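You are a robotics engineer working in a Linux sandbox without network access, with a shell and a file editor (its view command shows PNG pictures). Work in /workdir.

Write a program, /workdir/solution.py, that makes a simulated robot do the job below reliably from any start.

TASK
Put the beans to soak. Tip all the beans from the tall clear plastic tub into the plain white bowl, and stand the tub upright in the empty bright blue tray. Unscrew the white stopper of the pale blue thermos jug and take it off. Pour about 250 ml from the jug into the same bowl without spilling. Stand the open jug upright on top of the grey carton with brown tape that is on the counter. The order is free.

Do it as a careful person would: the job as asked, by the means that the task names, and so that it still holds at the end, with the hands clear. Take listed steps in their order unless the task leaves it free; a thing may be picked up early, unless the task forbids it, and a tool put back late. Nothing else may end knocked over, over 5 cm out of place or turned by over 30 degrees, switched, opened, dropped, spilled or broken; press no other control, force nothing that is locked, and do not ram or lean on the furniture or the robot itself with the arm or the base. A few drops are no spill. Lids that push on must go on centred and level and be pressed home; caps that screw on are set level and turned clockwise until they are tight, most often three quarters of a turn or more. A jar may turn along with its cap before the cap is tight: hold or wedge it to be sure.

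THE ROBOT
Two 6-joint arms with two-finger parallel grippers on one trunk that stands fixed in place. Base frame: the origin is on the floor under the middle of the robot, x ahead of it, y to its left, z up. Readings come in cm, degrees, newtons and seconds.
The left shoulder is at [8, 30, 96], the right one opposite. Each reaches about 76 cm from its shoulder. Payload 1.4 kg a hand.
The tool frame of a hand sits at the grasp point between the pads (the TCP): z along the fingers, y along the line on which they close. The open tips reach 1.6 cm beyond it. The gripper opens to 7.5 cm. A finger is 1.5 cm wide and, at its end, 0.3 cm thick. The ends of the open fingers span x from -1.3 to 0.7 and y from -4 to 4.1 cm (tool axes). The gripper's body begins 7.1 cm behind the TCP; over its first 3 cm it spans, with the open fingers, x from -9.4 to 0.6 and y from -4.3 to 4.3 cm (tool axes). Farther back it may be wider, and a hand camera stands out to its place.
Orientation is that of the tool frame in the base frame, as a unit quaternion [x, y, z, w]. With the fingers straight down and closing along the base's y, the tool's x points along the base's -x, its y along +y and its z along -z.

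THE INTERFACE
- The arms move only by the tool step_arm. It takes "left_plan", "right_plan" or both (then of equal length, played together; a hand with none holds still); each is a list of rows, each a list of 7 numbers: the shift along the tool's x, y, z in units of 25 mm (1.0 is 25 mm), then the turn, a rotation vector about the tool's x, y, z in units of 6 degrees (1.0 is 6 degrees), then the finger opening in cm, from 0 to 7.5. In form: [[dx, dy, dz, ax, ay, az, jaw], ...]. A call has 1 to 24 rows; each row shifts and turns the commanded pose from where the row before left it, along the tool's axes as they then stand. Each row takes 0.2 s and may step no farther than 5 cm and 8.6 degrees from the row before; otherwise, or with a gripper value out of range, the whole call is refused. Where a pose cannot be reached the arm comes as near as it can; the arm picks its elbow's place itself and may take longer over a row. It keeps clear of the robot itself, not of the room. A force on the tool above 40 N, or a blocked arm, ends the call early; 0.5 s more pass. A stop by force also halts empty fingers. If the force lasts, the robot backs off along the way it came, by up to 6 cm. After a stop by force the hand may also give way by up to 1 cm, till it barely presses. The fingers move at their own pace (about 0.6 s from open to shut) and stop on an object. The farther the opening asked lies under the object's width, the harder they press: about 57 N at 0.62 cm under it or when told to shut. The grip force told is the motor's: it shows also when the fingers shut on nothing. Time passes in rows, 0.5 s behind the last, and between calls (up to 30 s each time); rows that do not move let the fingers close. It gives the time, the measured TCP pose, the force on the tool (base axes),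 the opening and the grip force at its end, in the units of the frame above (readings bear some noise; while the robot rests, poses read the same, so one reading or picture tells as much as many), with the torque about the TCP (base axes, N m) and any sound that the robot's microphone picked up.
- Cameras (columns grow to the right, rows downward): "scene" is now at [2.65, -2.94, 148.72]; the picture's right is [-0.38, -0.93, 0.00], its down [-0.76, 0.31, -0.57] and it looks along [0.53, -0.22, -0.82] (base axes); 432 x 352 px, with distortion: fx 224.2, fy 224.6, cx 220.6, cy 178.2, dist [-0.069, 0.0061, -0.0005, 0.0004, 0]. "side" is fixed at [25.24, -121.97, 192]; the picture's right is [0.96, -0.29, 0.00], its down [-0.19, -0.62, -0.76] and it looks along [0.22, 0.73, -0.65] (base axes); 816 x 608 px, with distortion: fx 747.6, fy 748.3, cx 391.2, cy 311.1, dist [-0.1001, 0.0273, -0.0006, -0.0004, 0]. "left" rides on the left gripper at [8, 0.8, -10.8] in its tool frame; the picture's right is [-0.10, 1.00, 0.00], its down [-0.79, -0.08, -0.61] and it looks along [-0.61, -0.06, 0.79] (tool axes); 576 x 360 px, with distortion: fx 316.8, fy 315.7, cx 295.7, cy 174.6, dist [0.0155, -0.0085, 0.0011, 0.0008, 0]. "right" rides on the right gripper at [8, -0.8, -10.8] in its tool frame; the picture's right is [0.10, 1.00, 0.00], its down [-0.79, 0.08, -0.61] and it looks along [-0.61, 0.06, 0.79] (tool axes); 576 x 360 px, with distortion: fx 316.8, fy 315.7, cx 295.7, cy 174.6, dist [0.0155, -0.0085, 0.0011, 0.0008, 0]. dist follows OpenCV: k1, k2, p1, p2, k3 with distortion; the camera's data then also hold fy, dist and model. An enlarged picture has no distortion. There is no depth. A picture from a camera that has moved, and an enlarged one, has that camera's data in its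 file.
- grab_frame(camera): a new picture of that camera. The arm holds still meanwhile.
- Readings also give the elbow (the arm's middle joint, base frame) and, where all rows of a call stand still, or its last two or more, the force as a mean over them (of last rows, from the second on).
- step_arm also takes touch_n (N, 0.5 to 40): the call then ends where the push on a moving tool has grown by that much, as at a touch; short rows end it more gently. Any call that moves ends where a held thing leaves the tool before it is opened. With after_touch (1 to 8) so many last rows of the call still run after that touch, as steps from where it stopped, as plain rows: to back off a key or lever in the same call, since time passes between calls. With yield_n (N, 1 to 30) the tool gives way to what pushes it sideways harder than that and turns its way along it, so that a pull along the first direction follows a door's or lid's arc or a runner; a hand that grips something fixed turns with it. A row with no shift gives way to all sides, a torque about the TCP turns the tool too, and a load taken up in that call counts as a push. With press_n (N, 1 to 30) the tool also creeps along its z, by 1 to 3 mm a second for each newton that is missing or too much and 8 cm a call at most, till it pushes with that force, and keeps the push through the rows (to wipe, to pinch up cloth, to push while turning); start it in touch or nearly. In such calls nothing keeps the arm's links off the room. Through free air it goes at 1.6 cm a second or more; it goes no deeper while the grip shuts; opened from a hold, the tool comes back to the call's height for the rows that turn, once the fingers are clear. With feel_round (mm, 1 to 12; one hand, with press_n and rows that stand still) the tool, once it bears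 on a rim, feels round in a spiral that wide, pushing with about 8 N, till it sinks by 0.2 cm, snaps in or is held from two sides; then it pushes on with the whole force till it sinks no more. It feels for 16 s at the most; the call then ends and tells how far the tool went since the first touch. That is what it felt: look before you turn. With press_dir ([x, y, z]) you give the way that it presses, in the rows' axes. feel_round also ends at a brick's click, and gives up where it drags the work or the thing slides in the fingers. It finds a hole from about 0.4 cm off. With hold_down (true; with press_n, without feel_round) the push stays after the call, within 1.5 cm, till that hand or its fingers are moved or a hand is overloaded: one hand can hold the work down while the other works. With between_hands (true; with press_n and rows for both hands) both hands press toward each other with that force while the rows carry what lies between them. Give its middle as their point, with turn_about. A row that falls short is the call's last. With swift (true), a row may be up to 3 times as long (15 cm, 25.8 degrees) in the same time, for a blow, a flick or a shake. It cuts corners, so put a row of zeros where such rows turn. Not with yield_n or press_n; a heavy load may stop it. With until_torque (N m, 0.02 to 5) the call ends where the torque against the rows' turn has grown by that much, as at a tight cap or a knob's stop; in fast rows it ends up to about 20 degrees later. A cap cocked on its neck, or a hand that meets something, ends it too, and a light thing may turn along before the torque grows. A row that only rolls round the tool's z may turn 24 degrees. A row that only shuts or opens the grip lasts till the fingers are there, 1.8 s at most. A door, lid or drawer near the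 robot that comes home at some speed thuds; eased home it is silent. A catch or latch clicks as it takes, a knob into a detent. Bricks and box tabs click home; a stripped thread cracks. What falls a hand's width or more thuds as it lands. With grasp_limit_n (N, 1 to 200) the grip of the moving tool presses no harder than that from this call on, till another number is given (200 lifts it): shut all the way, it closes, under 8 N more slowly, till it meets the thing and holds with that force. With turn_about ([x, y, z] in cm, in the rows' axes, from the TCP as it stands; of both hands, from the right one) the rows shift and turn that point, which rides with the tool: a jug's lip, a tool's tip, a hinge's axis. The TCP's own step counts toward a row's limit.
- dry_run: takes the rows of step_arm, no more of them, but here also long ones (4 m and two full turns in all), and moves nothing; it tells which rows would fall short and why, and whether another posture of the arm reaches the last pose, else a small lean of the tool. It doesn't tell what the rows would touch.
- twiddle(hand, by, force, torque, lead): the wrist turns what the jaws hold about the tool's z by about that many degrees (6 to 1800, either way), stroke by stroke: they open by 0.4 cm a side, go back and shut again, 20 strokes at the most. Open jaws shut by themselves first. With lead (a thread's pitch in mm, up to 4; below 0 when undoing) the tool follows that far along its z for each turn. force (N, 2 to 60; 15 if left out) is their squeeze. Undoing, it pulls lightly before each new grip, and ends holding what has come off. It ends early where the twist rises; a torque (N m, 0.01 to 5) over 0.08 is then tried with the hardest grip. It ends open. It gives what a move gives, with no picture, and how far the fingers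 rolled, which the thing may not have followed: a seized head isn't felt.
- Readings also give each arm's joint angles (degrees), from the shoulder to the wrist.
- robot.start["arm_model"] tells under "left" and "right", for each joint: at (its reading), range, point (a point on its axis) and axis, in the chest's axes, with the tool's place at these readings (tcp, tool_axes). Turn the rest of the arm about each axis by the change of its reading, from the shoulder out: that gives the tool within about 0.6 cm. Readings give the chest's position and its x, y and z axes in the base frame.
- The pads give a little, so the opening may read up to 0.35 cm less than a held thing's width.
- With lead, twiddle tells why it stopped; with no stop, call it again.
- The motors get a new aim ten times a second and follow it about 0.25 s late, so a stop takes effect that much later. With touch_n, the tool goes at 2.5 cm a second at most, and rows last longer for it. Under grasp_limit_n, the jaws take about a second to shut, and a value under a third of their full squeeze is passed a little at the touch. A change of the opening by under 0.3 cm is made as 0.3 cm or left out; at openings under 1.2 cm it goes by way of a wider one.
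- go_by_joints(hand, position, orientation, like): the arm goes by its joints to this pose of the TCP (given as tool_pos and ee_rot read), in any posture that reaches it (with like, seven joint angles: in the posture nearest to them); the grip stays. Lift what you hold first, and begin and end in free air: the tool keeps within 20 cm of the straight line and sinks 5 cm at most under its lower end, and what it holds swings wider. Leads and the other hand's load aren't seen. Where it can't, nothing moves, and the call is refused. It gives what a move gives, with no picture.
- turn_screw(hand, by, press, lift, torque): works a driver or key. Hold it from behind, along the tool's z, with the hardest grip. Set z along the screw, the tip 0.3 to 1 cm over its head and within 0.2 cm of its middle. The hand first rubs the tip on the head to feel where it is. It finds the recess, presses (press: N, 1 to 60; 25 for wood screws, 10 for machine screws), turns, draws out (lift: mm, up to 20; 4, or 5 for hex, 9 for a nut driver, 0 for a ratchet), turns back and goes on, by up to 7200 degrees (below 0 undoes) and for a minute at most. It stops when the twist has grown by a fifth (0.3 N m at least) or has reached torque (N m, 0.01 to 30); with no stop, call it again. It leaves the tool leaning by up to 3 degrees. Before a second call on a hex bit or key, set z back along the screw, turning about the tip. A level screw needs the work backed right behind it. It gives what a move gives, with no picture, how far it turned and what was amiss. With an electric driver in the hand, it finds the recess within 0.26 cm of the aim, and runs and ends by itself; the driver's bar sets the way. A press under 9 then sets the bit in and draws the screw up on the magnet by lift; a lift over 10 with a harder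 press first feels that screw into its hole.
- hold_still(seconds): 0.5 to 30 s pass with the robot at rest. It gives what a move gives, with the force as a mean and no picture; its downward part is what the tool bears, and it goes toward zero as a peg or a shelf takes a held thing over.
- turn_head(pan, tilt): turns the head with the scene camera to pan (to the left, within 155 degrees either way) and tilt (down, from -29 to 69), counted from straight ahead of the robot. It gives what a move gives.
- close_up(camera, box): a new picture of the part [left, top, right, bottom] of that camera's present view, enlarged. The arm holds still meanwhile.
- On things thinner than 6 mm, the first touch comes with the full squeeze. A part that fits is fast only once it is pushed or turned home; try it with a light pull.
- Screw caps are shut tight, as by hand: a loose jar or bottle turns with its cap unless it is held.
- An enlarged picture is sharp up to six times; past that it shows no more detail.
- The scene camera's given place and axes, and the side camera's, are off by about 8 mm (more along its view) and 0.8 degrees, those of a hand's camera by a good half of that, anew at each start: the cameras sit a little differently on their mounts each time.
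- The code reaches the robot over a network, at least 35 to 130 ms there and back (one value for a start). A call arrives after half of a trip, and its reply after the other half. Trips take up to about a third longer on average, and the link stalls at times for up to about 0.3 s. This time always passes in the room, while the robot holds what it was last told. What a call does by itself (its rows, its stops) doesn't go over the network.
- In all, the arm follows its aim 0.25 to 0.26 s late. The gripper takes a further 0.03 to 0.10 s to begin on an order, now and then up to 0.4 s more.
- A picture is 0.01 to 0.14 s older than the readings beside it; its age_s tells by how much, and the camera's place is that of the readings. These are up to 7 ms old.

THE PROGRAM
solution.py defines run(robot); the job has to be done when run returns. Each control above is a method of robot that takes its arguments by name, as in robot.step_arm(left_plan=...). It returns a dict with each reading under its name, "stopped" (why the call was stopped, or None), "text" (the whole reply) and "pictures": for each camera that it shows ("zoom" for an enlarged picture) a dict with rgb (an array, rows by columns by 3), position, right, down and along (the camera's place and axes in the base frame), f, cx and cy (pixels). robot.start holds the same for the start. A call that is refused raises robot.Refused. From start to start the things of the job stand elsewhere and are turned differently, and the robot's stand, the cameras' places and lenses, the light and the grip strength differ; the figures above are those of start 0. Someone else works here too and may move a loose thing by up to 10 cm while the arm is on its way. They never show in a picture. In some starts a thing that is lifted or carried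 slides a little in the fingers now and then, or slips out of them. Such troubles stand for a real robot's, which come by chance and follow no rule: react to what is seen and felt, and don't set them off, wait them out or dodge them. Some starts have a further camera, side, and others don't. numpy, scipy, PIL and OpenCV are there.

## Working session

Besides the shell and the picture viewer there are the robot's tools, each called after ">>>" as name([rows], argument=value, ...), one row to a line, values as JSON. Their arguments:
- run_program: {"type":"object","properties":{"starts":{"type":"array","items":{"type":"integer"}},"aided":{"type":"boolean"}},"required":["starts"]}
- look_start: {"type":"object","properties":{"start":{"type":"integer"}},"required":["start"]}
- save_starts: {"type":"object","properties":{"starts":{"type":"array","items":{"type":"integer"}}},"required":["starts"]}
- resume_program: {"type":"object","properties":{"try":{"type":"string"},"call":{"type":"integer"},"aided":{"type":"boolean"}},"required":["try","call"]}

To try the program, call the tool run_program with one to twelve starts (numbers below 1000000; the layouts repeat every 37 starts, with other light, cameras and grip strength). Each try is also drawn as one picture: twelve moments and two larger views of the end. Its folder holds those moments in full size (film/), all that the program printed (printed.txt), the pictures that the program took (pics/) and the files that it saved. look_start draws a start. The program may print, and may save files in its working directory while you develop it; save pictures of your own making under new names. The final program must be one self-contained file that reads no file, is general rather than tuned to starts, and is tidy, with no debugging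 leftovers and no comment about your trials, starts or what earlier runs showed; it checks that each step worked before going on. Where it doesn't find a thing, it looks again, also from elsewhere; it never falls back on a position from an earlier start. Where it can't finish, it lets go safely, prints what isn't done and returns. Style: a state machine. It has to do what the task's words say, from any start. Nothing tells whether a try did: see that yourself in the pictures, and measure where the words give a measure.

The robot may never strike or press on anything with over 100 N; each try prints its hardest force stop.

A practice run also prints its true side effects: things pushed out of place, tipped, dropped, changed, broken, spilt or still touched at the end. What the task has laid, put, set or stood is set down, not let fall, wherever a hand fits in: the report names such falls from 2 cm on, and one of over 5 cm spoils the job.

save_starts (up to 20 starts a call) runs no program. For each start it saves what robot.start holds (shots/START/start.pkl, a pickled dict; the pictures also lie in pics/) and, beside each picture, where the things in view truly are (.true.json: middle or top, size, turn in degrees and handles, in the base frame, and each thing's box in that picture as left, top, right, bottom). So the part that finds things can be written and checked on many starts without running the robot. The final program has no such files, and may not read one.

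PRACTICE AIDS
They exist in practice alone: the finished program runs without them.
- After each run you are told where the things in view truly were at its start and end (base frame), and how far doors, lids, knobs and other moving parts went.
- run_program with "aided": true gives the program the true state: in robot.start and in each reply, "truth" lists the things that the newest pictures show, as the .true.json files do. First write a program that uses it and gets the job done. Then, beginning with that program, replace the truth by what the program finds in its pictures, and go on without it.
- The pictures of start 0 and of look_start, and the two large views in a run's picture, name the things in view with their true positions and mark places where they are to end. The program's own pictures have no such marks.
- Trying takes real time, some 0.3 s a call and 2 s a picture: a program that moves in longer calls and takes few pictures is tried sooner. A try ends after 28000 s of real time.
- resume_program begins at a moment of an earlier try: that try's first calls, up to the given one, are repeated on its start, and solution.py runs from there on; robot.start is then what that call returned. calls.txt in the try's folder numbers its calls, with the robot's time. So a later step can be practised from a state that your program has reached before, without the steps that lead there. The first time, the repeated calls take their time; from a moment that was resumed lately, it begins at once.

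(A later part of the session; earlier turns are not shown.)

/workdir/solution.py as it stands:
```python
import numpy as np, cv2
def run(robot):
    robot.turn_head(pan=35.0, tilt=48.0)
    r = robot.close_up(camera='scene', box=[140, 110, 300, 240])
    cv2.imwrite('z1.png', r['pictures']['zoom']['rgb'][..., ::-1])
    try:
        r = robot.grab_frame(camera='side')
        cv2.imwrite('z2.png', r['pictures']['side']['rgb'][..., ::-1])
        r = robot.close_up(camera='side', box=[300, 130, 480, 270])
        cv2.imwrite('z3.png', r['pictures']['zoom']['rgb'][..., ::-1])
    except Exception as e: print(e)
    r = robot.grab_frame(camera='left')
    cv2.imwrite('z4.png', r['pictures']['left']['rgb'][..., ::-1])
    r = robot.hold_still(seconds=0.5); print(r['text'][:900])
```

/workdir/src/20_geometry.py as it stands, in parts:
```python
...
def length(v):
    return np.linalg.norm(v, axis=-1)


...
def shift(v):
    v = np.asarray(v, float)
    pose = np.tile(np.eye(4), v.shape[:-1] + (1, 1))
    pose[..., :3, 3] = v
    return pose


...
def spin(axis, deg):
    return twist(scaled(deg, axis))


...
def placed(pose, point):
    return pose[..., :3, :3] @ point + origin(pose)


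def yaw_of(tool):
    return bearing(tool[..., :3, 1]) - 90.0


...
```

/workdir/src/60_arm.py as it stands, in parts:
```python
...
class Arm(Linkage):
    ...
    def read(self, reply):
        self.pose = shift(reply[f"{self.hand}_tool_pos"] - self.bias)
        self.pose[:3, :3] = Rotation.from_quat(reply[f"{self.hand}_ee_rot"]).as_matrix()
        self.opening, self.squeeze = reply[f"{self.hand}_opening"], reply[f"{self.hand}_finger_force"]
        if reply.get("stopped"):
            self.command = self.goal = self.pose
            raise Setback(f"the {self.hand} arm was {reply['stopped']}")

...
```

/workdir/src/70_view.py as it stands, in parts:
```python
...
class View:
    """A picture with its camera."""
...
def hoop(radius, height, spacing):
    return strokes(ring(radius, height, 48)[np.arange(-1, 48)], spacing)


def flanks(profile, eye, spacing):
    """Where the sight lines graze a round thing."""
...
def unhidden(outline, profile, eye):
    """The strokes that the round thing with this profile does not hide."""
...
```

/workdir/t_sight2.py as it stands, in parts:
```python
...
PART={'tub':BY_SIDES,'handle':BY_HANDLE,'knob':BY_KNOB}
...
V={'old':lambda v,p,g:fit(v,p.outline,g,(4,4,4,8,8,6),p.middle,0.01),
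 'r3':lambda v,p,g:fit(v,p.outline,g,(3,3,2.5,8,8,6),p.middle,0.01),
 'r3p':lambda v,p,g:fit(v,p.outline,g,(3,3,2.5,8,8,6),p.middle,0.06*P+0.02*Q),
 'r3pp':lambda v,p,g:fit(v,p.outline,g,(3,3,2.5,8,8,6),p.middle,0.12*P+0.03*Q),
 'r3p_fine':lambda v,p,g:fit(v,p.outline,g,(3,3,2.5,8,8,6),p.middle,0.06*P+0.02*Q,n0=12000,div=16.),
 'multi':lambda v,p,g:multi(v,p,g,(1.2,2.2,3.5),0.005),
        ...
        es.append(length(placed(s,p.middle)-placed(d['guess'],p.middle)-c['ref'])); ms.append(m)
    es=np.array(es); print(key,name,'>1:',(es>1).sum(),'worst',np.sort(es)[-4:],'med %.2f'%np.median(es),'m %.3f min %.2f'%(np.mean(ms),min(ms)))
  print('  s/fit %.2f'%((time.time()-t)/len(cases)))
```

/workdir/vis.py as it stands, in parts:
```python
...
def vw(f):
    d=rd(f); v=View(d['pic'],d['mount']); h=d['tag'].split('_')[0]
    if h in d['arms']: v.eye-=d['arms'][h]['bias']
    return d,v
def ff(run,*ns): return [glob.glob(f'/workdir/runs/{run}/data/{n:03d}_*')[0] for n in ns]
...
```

View /tmp/m.png

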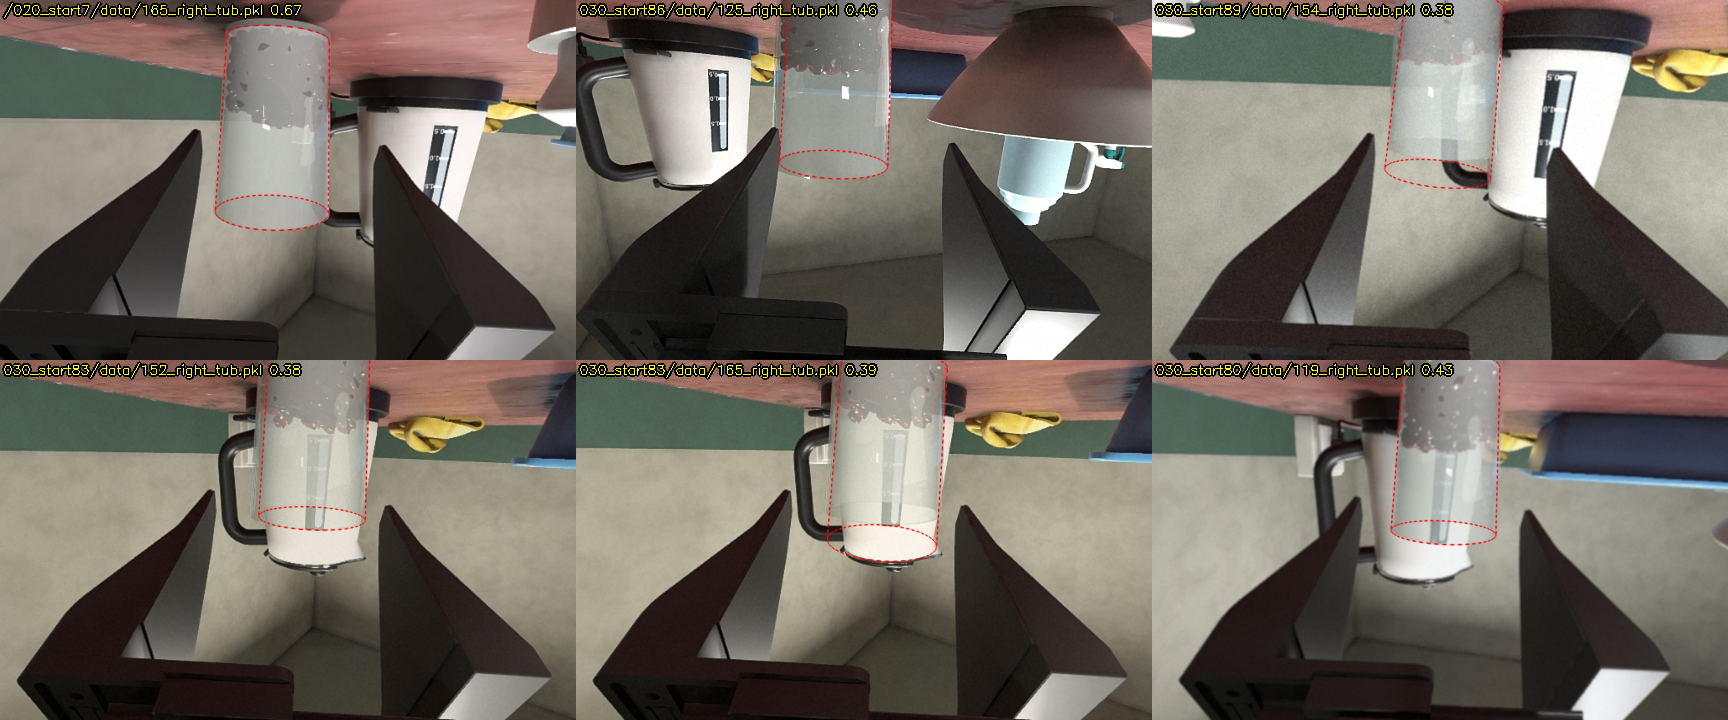

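```bash
cd /workdir; cat > /tmp/a.py <<'E'
import sys; args=sys.argv[1:]; sys.argv=['x']
exec(open('t_sight2.py').read())
import inspect
def mk(th,sig):
    def edges(self, blur):
        if not self.fields:
            tone = cv2.GaussianBlur(np.log(self.rgb + 25.0), (0, 0), sig)
            down, right = np.gradient(tone, axis=(0, 1))
            field = ((right + 1j * down) ** 2).sum(-1)
            power, normal = abs(field).astype(np.float32), np.exp(0.5j * np.angle(field))
            here = np.dstack(np.meshgrid(*map(np.arange, self.size)))
            step = np.dstack([normal.real, normal.imag])
            crest = power >= np.maximum(self.read(power, here + step), self.read(power, here - step))
            field *= crest / (power + th ** 2)
            self.fields[0.0] = np.dstack([field.real, field.imag]).astype(np.float32)
        if blur not in self.fields:
            self.fields[blur] = cv2.GaussianBlur(self.fields[0.0], (0, 0), blur) * 2.5 * blur
        return self.fields[blur]
    return edges
extra=[dict(f=f,name='tub',ref=np.array(r)) for f,r in zip(ff('030_start83',152,165)+ff('030_start80',119),([0.3,0.9,-0.2],[0.3,0.9,-0.2],[0.6,0.1,0.8]))]
for a in args:
  th,sig=map(float,a.split(',')); View.edges=mk(th,sig)
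  for name in PART:
    es=[];ms=[]
    for c in cases+extra:
        if c['name']!=name: continue
        d,v=vw(c['f']); p=PART[name]; s,m=V['r3pp'](v,p,d['guess'])
        es.append(placed(s,p.middle)-placed(d['guess'],p.middle)-c['ref']); ms.append(m)
    ez=np.abs(np.array(es)[:,2]); es=length(np.array(es)); print(a,name,'>1:',(es>1).sum(),'worst',np.sort(es)[-4:],'z',np.sort(ez)[-3:],'med %.2f'%np.median(es),'m %.3f min %.2f'%(np.mean(ms),min(ms)))
E
(python /tmp/a.py 0.02,1 0.01,1 0.006,1 > /tmp/o1 &  python /tmp/a.py 0.01,1.5 0.006,1.5 0.004,1.5 > /tmp/o2; wait); sleep 1; cat /tmp/o1 /tmp/o2
```

```text
0.02,1 tub >1: 5 worst [1.03 1.67 1.85 1.9 ] z [0.74 1.72 1.89] med 0.59 m 0.505 min 0.38
0.02,1 handle >1: 1 worst [0.83 0.89 0.94 1.59] z [0.51 0.61 1.29] med 0.48 m 0.525 min 0.39
0.02,1 knob >1: 0 worst [0.88 0.91 0.92 0.95] z [0.52 0.62 0.62] med 0.41 m 0.536 min 0.36
0.01,1 tub >1: 7 worst [1.61 1.62 1.88 1.89] z [0.76 1.72 1.88] med 0.65 m 0.555 min 0.41
0.01,1 handle >1: 2 worst [0.92 0.97 1.15 1.33] z [0.61 0.95 1.16] med 0.45 m 0.534 min 0.39
0.01,1 knob >1: 2 worst [0.9  0.95 1.03 3.41] z [0.62 0.65 0.73] med 0.41 m 0.543 min 0.30
0.006,1 tub >1: 7 worst [1.54 1.63 1.84 1.89] z [0.76 1.71 1.88] med 0.65 m 0.572 min 0.42
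0.006,1 handle >1: 6 worst [1.12 1.41 1.42 1.56] z [0.89 0.96 1.  ] med 0.45 m 0.539 min 0.39
0.006,1 knob >1: 2 worst [0.89 0.99 1.03 3.4 ] z [0.58 0.59 0.73] med 0.41 m 0.546 min 0.34
0.01,1.5 tub >1: 8 worst [1.64 1.87 1.87 1.93] z [1.74 1.86 1.93] med 0.69 m 0.504 min 0.35
0.01,1.5 handle >1: 2 worst [0.94 0.99 1.03 1.65] z [0.47 0.61 1.34] med 0.45 m 0.512 min 0.38
0.01,1.5 knob >1: 0 worst [0.84 0.94 0.95 0.97] z [0.51 0.6  0.62] med 0.43 m 0.516 min 0.36
0.006,1.5 tub >1: 6 worst [1.04 1.64 1.89 1.93] z [0.76 1.73 1.93] med 0.68 m 0.525 min 0.35
0.006,1.5 handle >1: 3 worst [0.94 1.12 1.14 1.64] z [0.38 0.65 1.29] med 0.48 m 0.516 min 0.38
0.006,1.5 knob >1: 1 worst [0.95 0.96 0.97 2.72] z [0.57 0.65 0.88] med 0.46 m 0.517 min 0.28
0.004,1.5 tub >1: 7 worst [1.64 1.69 1.87 1.94] z [0.75 1.72 1.93] med 0.70 m 0.535 min 0.36
0.004,1.5 handle >1: 4 worst [1.   1.14 1.35 1.58] z [0.67 0.91 1.23] med 0.48 m 0.520 min 0.38
0.004,1.5 knob >1: 3 worst [0.94 1.03 1.06 2.59] z [0.57 0.62 0.68] med 0.45 m 0.519 min 0.30
```

```bash
cd /workdir; cat > /tmp/a.py <<'E'
import sys; args=sys.argv[1:]; sys.argv=['x']
exec(open('t_sight2.py').read())
def mk(sp,keep):
  def tub2(eye):
    rims=[hoop(*TUB_PROFILE[0],0.6),hoop(*TUB_PROFILE[-1],sp)]
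    o=[flanks(TUB_PROFILE, eye, 0.4), unhidden(np.concatenate(rims),TUB_PROFILE,eye)]
    if keep: o.append(hoop(*TUB_PROFILE[-1],keep))
    return np.concatenate(o)
  return tub2
extra=[dict(f=f,name='tub',ref=np.array(r)) for f,r in zip(ff('030_start83',152,165)+ff('030_start80',119),([0.3,0.9,-0.2],[0.3,0.9,-0.2],[0.6,0.1,0.8]))]
for a in args:
    p=replace(BY_SIDES,outline=mk(*map(float,a.split(',')))) if a!='old' else BY_SIDES
    es=[];ms=[];e2=[]
    for c in cases+extra:
        if c['name']!='tub': continue
        d,v=vw(c['f']); s,m=V['r3pp'](v,p,d['guess'])
        R=spin(Z,-yaw_of(d['arms'][d['tag'].split('_')[0]]['pose']))[:3,:3]
        es.append(R@(placed(s,p.middle)-placed(d['guess'],p.middle)-c['ref'])); ms.append(m)
        if 'f2' in c:
            d,v=vw(c['f2']); b=d['arms'][d['tag'].split('_')[0]]['bias']; g=shift(-b)@d['guess']; s,m=V['r3pp'](v,p,g)
            e2.append(R@(placed(s,p.middle)-placed(g,p.middle)-c['ref']))
    for e in (es,e2):
        e=np.array(e); print(a,'>1:',(length(e)>1).sum(),'x',np.sort(abs(e[:,0]))[-3:],'y',np.sort(abs(e[:,1]))[-3:],'z',np.sort(abs(e[:,2]))[-3:],'med %.2f'%np.median(length(e)),'m %.3f min %.2f'%(np.mean(ms),min(ms)))
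E
(python /tmp/a.py old 0.5,0 0.3,0 > /tmp/o1 &  python /tmp/a.py 0.2,0 0.3,1.2 > /tmp/o2; wait); sleep 1; cat /tmp/o1 /tmp/o2
```

```text
old >1: 5 x [0.79 1.   1.67] y [0.41 0.54 0.54] z [0.74 1.72 1.89] med 0.59 m 0.505 min 0.38
old >1: 0 x [0.47 0.56 0.76] y [0.24 0.25 0.3 ] z [0.37 0.42 0.43] med 0.36 m 0.505 min 0.38
0.5,0 >1: 4 x [0.97 1.59 1.6 ] y [0.47 0.53 0.54] z [0.5  0.78 1.27] med 0.65 m 0.561 min 0.40
0.5,0 >1: 0 x [0.55 0.63 0.78] y [0.26 0.27 0.31] z [0.39 0.4  0.42] med 0.44 m 0.561 min 0.40
0.3,0 >1: 3 x [0.93 1.59 1.65] y [0.47 0.53 0.54] z [0.48 0.5  0.78] med 0.61 m 0.565 min 0.39
0.3,0 >1: 0 x [0.55 0.57 0.78] y [0.26 0.26 0.31] z [0.34 0.42 0.46] med 0.38 m 0.565 min 0.39
0.2,0 >1: 3 x [0.92 1.57 1.68] y [0.47 0.54 0.62] z [0.47 0.51 0.78] med 0.62 m 0.568 min 0.41
0.2,0 >1: 0 x [0.47 0.55 0.57] y [0.26 0.26 0.31] z [0.33 0.36 0.42] med 0.32 m 0.568 min 0.41
0.3,1.2 >1: 3 x [0.9  1.52 1.58] y [0.39 0.54 0.63] z [0.49 0.57 0.76] med 0.64 m 0.545 min 0.41
0.3,1.2 >1: 0 x [0.47 0.52 0.63] y [0.24 0.26 0.29] z [0.36 0.37 0.41] med 0.37 m 0.545 min 0.41
```

```bash
cd /workdir; ls; wc -l src/*; cat build.sh
```

```text
__pycache__
build.sh
dd.py
dev.py
fake.py
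layouts.py
lg.py
mkexp.py
mont.py
moved.py
old
pics
runs
shots
solution.py
src
start0
summ.py
t_cues.py
t_fing.py
t_gauge.py
t_knob.py
t_neck.py
t_plan.py
t_shape.py
t_sight.py
t_sight2.py
t_track.py
t_tub.py
t_tub2.py
t_unfold.py
t_water.py
t_wide.py
t_yaw.py
vis.py
    39 src/10_head.py
   138 src/20_geometry.py
    94 src/30_room.py
   137 src/40_linkage.py
   250 src/50_plans.py
   177 src/60_arm.py
   129 src/70_view.py
   176 src/72_models.py
   234 src/74_eyes.py
   478 src/80_job.py
     9 src/95_truth.py
   113 src/96_aided.py
    25 src/97_exp.py
    94 src/kin.py
  2093 total
#!/bin/bash
cd /workdir; cat $(for n in "$@"; do ls src/${n}_*.py; done) > solution.py; python -m py_compile solution.py && wc -l solution.py
```

```bash
cd /workdir; cat src/10_head* src/20_geometry* src/30_room*
```

```text
"""Put the beans to soak.

One hand turns the thermos jug by its stopper, if need be, and then holds it by its handle while the
other unscrews the stopper and sets it down. The jug is tilted until the head camera sees 250 ml in
the bowl, and is stood on the carton. Then the beans are tipped in and the tub is stood in the tray.

Lengths are in cm, angles in degrees, forces in newtons. Poses are 4 x 4 matrices in the base frame;
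most functions take stacks of them, so that many ways to move are weighed at once.
"""
import math
from collections import Counter
from dataclasses import dataclass, replace

import cv2
import numpy as np
from scipy.spatial.transform import Rotation

COUNTER = 85.0
COUNTER_EDGE = 28.0

# Round things as (radius, height) profiles over their foot.
JUG_PROFILE = [(6.5, 0.0), (6.5, 17.0), (3.2, 21.7), (3.2, 24.2)]
JUG_LIP = (4.0, 0.0, 24.2)
HANDLE_REACH, HANDLE_RADIUS, HANDLE_LOW, HANDLE_HIGH = 11.65, 0.85, 6.5, 16.2
KNOB_RADIUS, KNOB_TOP = 1.8, 26.6
STOPPER_RADIUS, STOPPER_HEIGHT = 2.45, 4.6
TUB_PROFILE = [(3.1, 0.0), (3.8, 11.0)]
BOWL_RADIUS, BOWL_HEIGHT = 9.5, 8.5
BOWL_INSIDE = [(3.1, 1.0), (4.3, 2.25), (6.25, 4.6), (7.6, 6.35), (9.15, 8.5)]
CARTON_SIZE, TAPE_WIDTH = (26.0, 16.0, 9.0), 4.8
TRAY_SIZE, TRAY_FLOOR = (24.3, 31.4, 7.5), (17.9, 25.0, 0.3)

WANTED_ML = 250.0


class Setback(Exception):
    """A step did not work out; the state machine decides what to try next."""


# ---------------------------------------------------------------- geometry

X, Y, Z = np.eye(3)


def vector(x, y, z):
    return np.stack(np.broadcast_arrays(x, y, z), -1).astype(float)


def heading(deg):
    return vector(np.cos(np.radians(deg)), np.sin(np.radians(deg)), 0.0)


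def bearing(v):
    return np.degrees(np.arctan2(v[..., 1], v[..., 0]))


def wrap(deg):
    return (deg + 180.0) % 360.0 - 180.0


def length(v):
    return np.linalg.norm(v, axis=-1)


def dot(a, b):
    return np.sum(a * b, axis=-1)


def scaled(factor, v):
    return np.asarray(factor, float)[..., None] * v


def grid(*axes):
    """Every combination of the values, as one flat array for each axis."""
    return [a.ravel() for a in np.meshgrid(*axes, indexing="ij")]


def shift(v):
    v = np.asarray(v, float)
    pose = np.tile(np.eye(4), v.shape[:-1] + (1, 1))
    pose[..., :3, 3] = v
    return pose


def twist(v):
    v = np.asarray(v, float)
    pose = np.tile(np.eye(4), v.shape[:-1] + (1, 1))
    turns = Rotation.from_rotvec(v.reshape(-1, 3), degrees=True).as_matrix()
    pose[..., :3, :3] = turns.reshape(v.shape[:-1] + (3, 3))
    return pose


def spin(axis, deg):
    return twist(scaled(deg, axis))


def about(point, turn):
    """The turn made about the point."""
    return shift(point) @ turn @ shift(np.negative(point))


def aim(point, yaw, pitch):
    """A tool pose with the fingers along yaw, pitch degrees downward, and the camera underneath."""
    return shift(point) @ spin(Z, yaw) @ spin(Y, 90.0 + np.asarray(pitch))


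def origin(pose):
    return pose[..., :3, 3]


def rotvec(pose):
    turns = Rotation.from_matrix(pose[..., :3, :3].reshape(-1, 3, 3))
    return turns.as_rotvec(degrees=True).reshape(pose.shape[:-2] + (3,))


def inverse(pose):
    return np.linalg.inv(pose)


def carried(pose, points):
    """The points (n x 3) of a body that stands at each of the poses."""
    return points @ np.swapaxes(pose[..., :3, :3], -1, -2) + origin(pose)[..., None, :]


def placed(pose, point):
    return pose[..., :3, :3] @ point + origin(pose)


def yaw_of(tool):
    return bearing(tool[..., :3, 1]) - 90.0


def tilt_of(pose):
    return np.degrees(np.arccos(np.clip(pose[..., 2, 2], -1.0, 1.0)))


def backed(tool, back, up=0.0):
    """The tool pose drawn back level, and raised."""
    return shift(scaled(up, Z) - scaled(back, heading(yaw_of(tool)))) @ tool


def blend(a, b, t):
    """Poses on the straight way from a to b, at the fractions t."""
    a, b = a[..., None, :, :], b[..., None, :, :]
    poses = a @ twist(scaled(t, rotvec(inverse(a) @ b)))
    poses[..., :3, 3] = origin(a) + scaled(t, origin(b) - origin(a))
    return poses


def fractions(n):
    return np.arange(1, n + 1) / n


def steps_between(a, b, cm, deg):
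    return max(1, math.ceil(max(length(origin(b) - origin(a)) / cm, length(rotvec(inverse(a) @ b)) / deg)))


def ring(radius, height, n=12):
    return radius * heading(np.arange(n) * 360.0 / n) + height * Z


def disc(radius, height):
    return np.vstack([ring(r, height, round(40 * r)) for r in np.arange(0.2, radius, 0.15)])


def radius_at(profile, height):
    radii, heights = np.transpose(profile)
    return np.interp(height, heights, radii)


def skin(profile, spacing=3.0):
    """Points all over a round thing."""
    top = profile[-1][1]
    heights = np.linspace(0.0, top, math.ceil(top / spacing) + 1)
    return np.vstack([ring(radius_at(profile, h), h, 8) for h in heights])


# ---------------------------------------------------------------- the things and the room they take

@dataclass
class Thing:
    """Where a thing's foot stands. The jug's yaw is the way its spout points, opposite the handle."""
    at: np.ndarray
    yaw: float = 0.0

    @property
    def pose(self):
        return shift(self.at) @ spin(Z, self.yaw)


def solid(middle, low, high, radius=0.0, half=(0.0, 0.0), yaw=0.0):
    """An upright box with rounded edges; with a radius alone, a cylinder."""
    return [middle[0], middle[1], low, high, radius, half[0], half[1], math.radians(yaw)]


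def within(thing, size, point, inset=0.0):
    """Whether the point lies over a box of that size."""
    return bool((abs(placed(inverse(thing.pose), point)[:2]) < np.divide(size[:2], 2) - inset).all())


def solids_of(name, thing):
    at, foot, ahead = thing.at, thing.at[2], heading(thing.yaw)
    if name == "jug":
        return [solid(at, foot, foot + 19.0, 6.5), solid(at, foot, foot + 24.2, 4.5),
                solid(at, foot, foot + KNOB_TOP, STOPPER_RADIUS),
                solid(at - 9.0 * ahead, foot + 5.6, foot + 17.1, HANDLE_RADIUS, (2.65, 0.0), thing.yaw)]
    if name == "carton":
        return [solid(at, foot, foot + CARTON_SIZE[2], half=np.divide(CARTON_SIZE[:2], 2), yaw=thing.yaw)]
    if name == "tray":
        walls = []
        for side in range(4):
            outer, inner, span = TRAY_SIZE[side % 2] / 2, TRAY_FLOOR[side % 2] / 2, TRAY_SIZE[1 - side % 2] / 2
            yaw = thing.yaw + 90.0 * side
            walls.append(solid(at + (0.75 * outer + 0.25 * inner) * heading(yaw), foot, foot + TRAY_SIZE[2],
                               half=((outer - inner) / 4, span), yaw=yaw))
        return walls
    radius, height = {"bowl": (BOWL_RADIUS, BOWL_HEIGHT), "tub": TUB_PROFILE[-1],
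                      "stopper": (STOPPER_RADIUS, STOPPER_HEIGHT)}[name]
    return [solid(at, foot, foot + height, radius)]


def gap(points, solids):
    """How far each point is from the nearest of the solids; below zero inside one."""
    x, y, z = np.moveaxis(np.asarray(points, np.float32), -1, 0)
    nearest = np.full(x.shape, 99.0, np.float32)
    for mx, my, low, high, radius, hx, hy, yaw in np.asarray(solids, np.float32).reshape(-1, 8):
        u = abs((x - mx) * np.cos(yaw) + (y - my) * np.sin(yaw)) - hx
        v = abs((y - my) * np.cos(yaw) - (x - mx) * np.sin(yaw)) - hy
        side = np.sqrt(np.maximum(u, 0) ** 2 + np.maximum(v, 0) ** 2) + np.minimum(np.maximum(u, v), 0) - radius
        over = np.maximum(low - z, z - high)
        away = np.sqrt(np.maximum(side, 0) ** 2 + np.maximum(over, 0) ** 2) + np.minimum(np.maximum(side, over), 0)
        nearest = np.minimum(nearest, away)
    return nearest


FURNITURE = [solid((70.0, 0.0), 0.0, COUNTER, half=(45.0, 150.0))]
TRUNK = [solid((3.0, 0.0), 0.0, 86.5, half=(12.5, 42.5)), solid((-5.0, 0.0), 0.0, 160.0, 3.0)]
ARM_BASES = [solid((6.0, y), 0.0, 100.0, 6.0) for y in (-30.0, 30.0)]

JUG_POINTS = np.vstack([skin(JUG_PROFILE), [JUG_LIP],
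                        vector(*grid([-HANDLE_REACH - HANDLE_RADIUS, -9.0], [0.0], [5.6, 11.0, 17.1]))])
TUB_POINTS = skin(TUB_PROFILE)
STOPPER_POINTS = skin([(STOPPER_RADIUS, 0.0), (STOPPER_RADIUS, STOPPER_HEIGHT)])


def hand_points(jaw):
    """Points on the fingers, the gripper's body and the camera, in the tool frame."""
    half = jaw / 2
    outline = [(0.7, half + 0.3, 1.6), (-0.7, half + 0.3, 1.6), (0.7, half + 0.9, -1.5), (-3.3, half + 0.9, -1.5),
               (0.7, half + 1.5, -4.3), (-5.8, half + 1.5, -4.3), (0.7, 4.3, -7.1), (-4.4, 4.3, -7.1),
               (-9.4, 4.3, -7.1), (0.7, 4.3, -10.1), (-4.4, 4.3, -10.1), (-9.4, 4.3, -10.1), (0.7, 1.4, -7.1),
               (9.7, 2.9, -9.5), (11.1, 2.9, -11.3), (7.8, 2.9, -13.9), (5.0, 2.0, -12.5)]
    return np.vstack([outline, np.multiply(outline, (1.0, -1.0, 1.0))])


@dataclass
class Load:
    """What a hand holds: the thing's pose in the tool frame, its points, its weight and where that acts."""
    name: str
    pose: np.ndarray
    points: np.ndarray
    weight: float = 0.0
    centre: tuple = (0.0, 0.0, 0.0)

    def tool_at(self, pose):
        return pose @ inverse(self.pose)


NO_LOAD = Load("", np.eye(4), np.zeros((0, 3)))
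```

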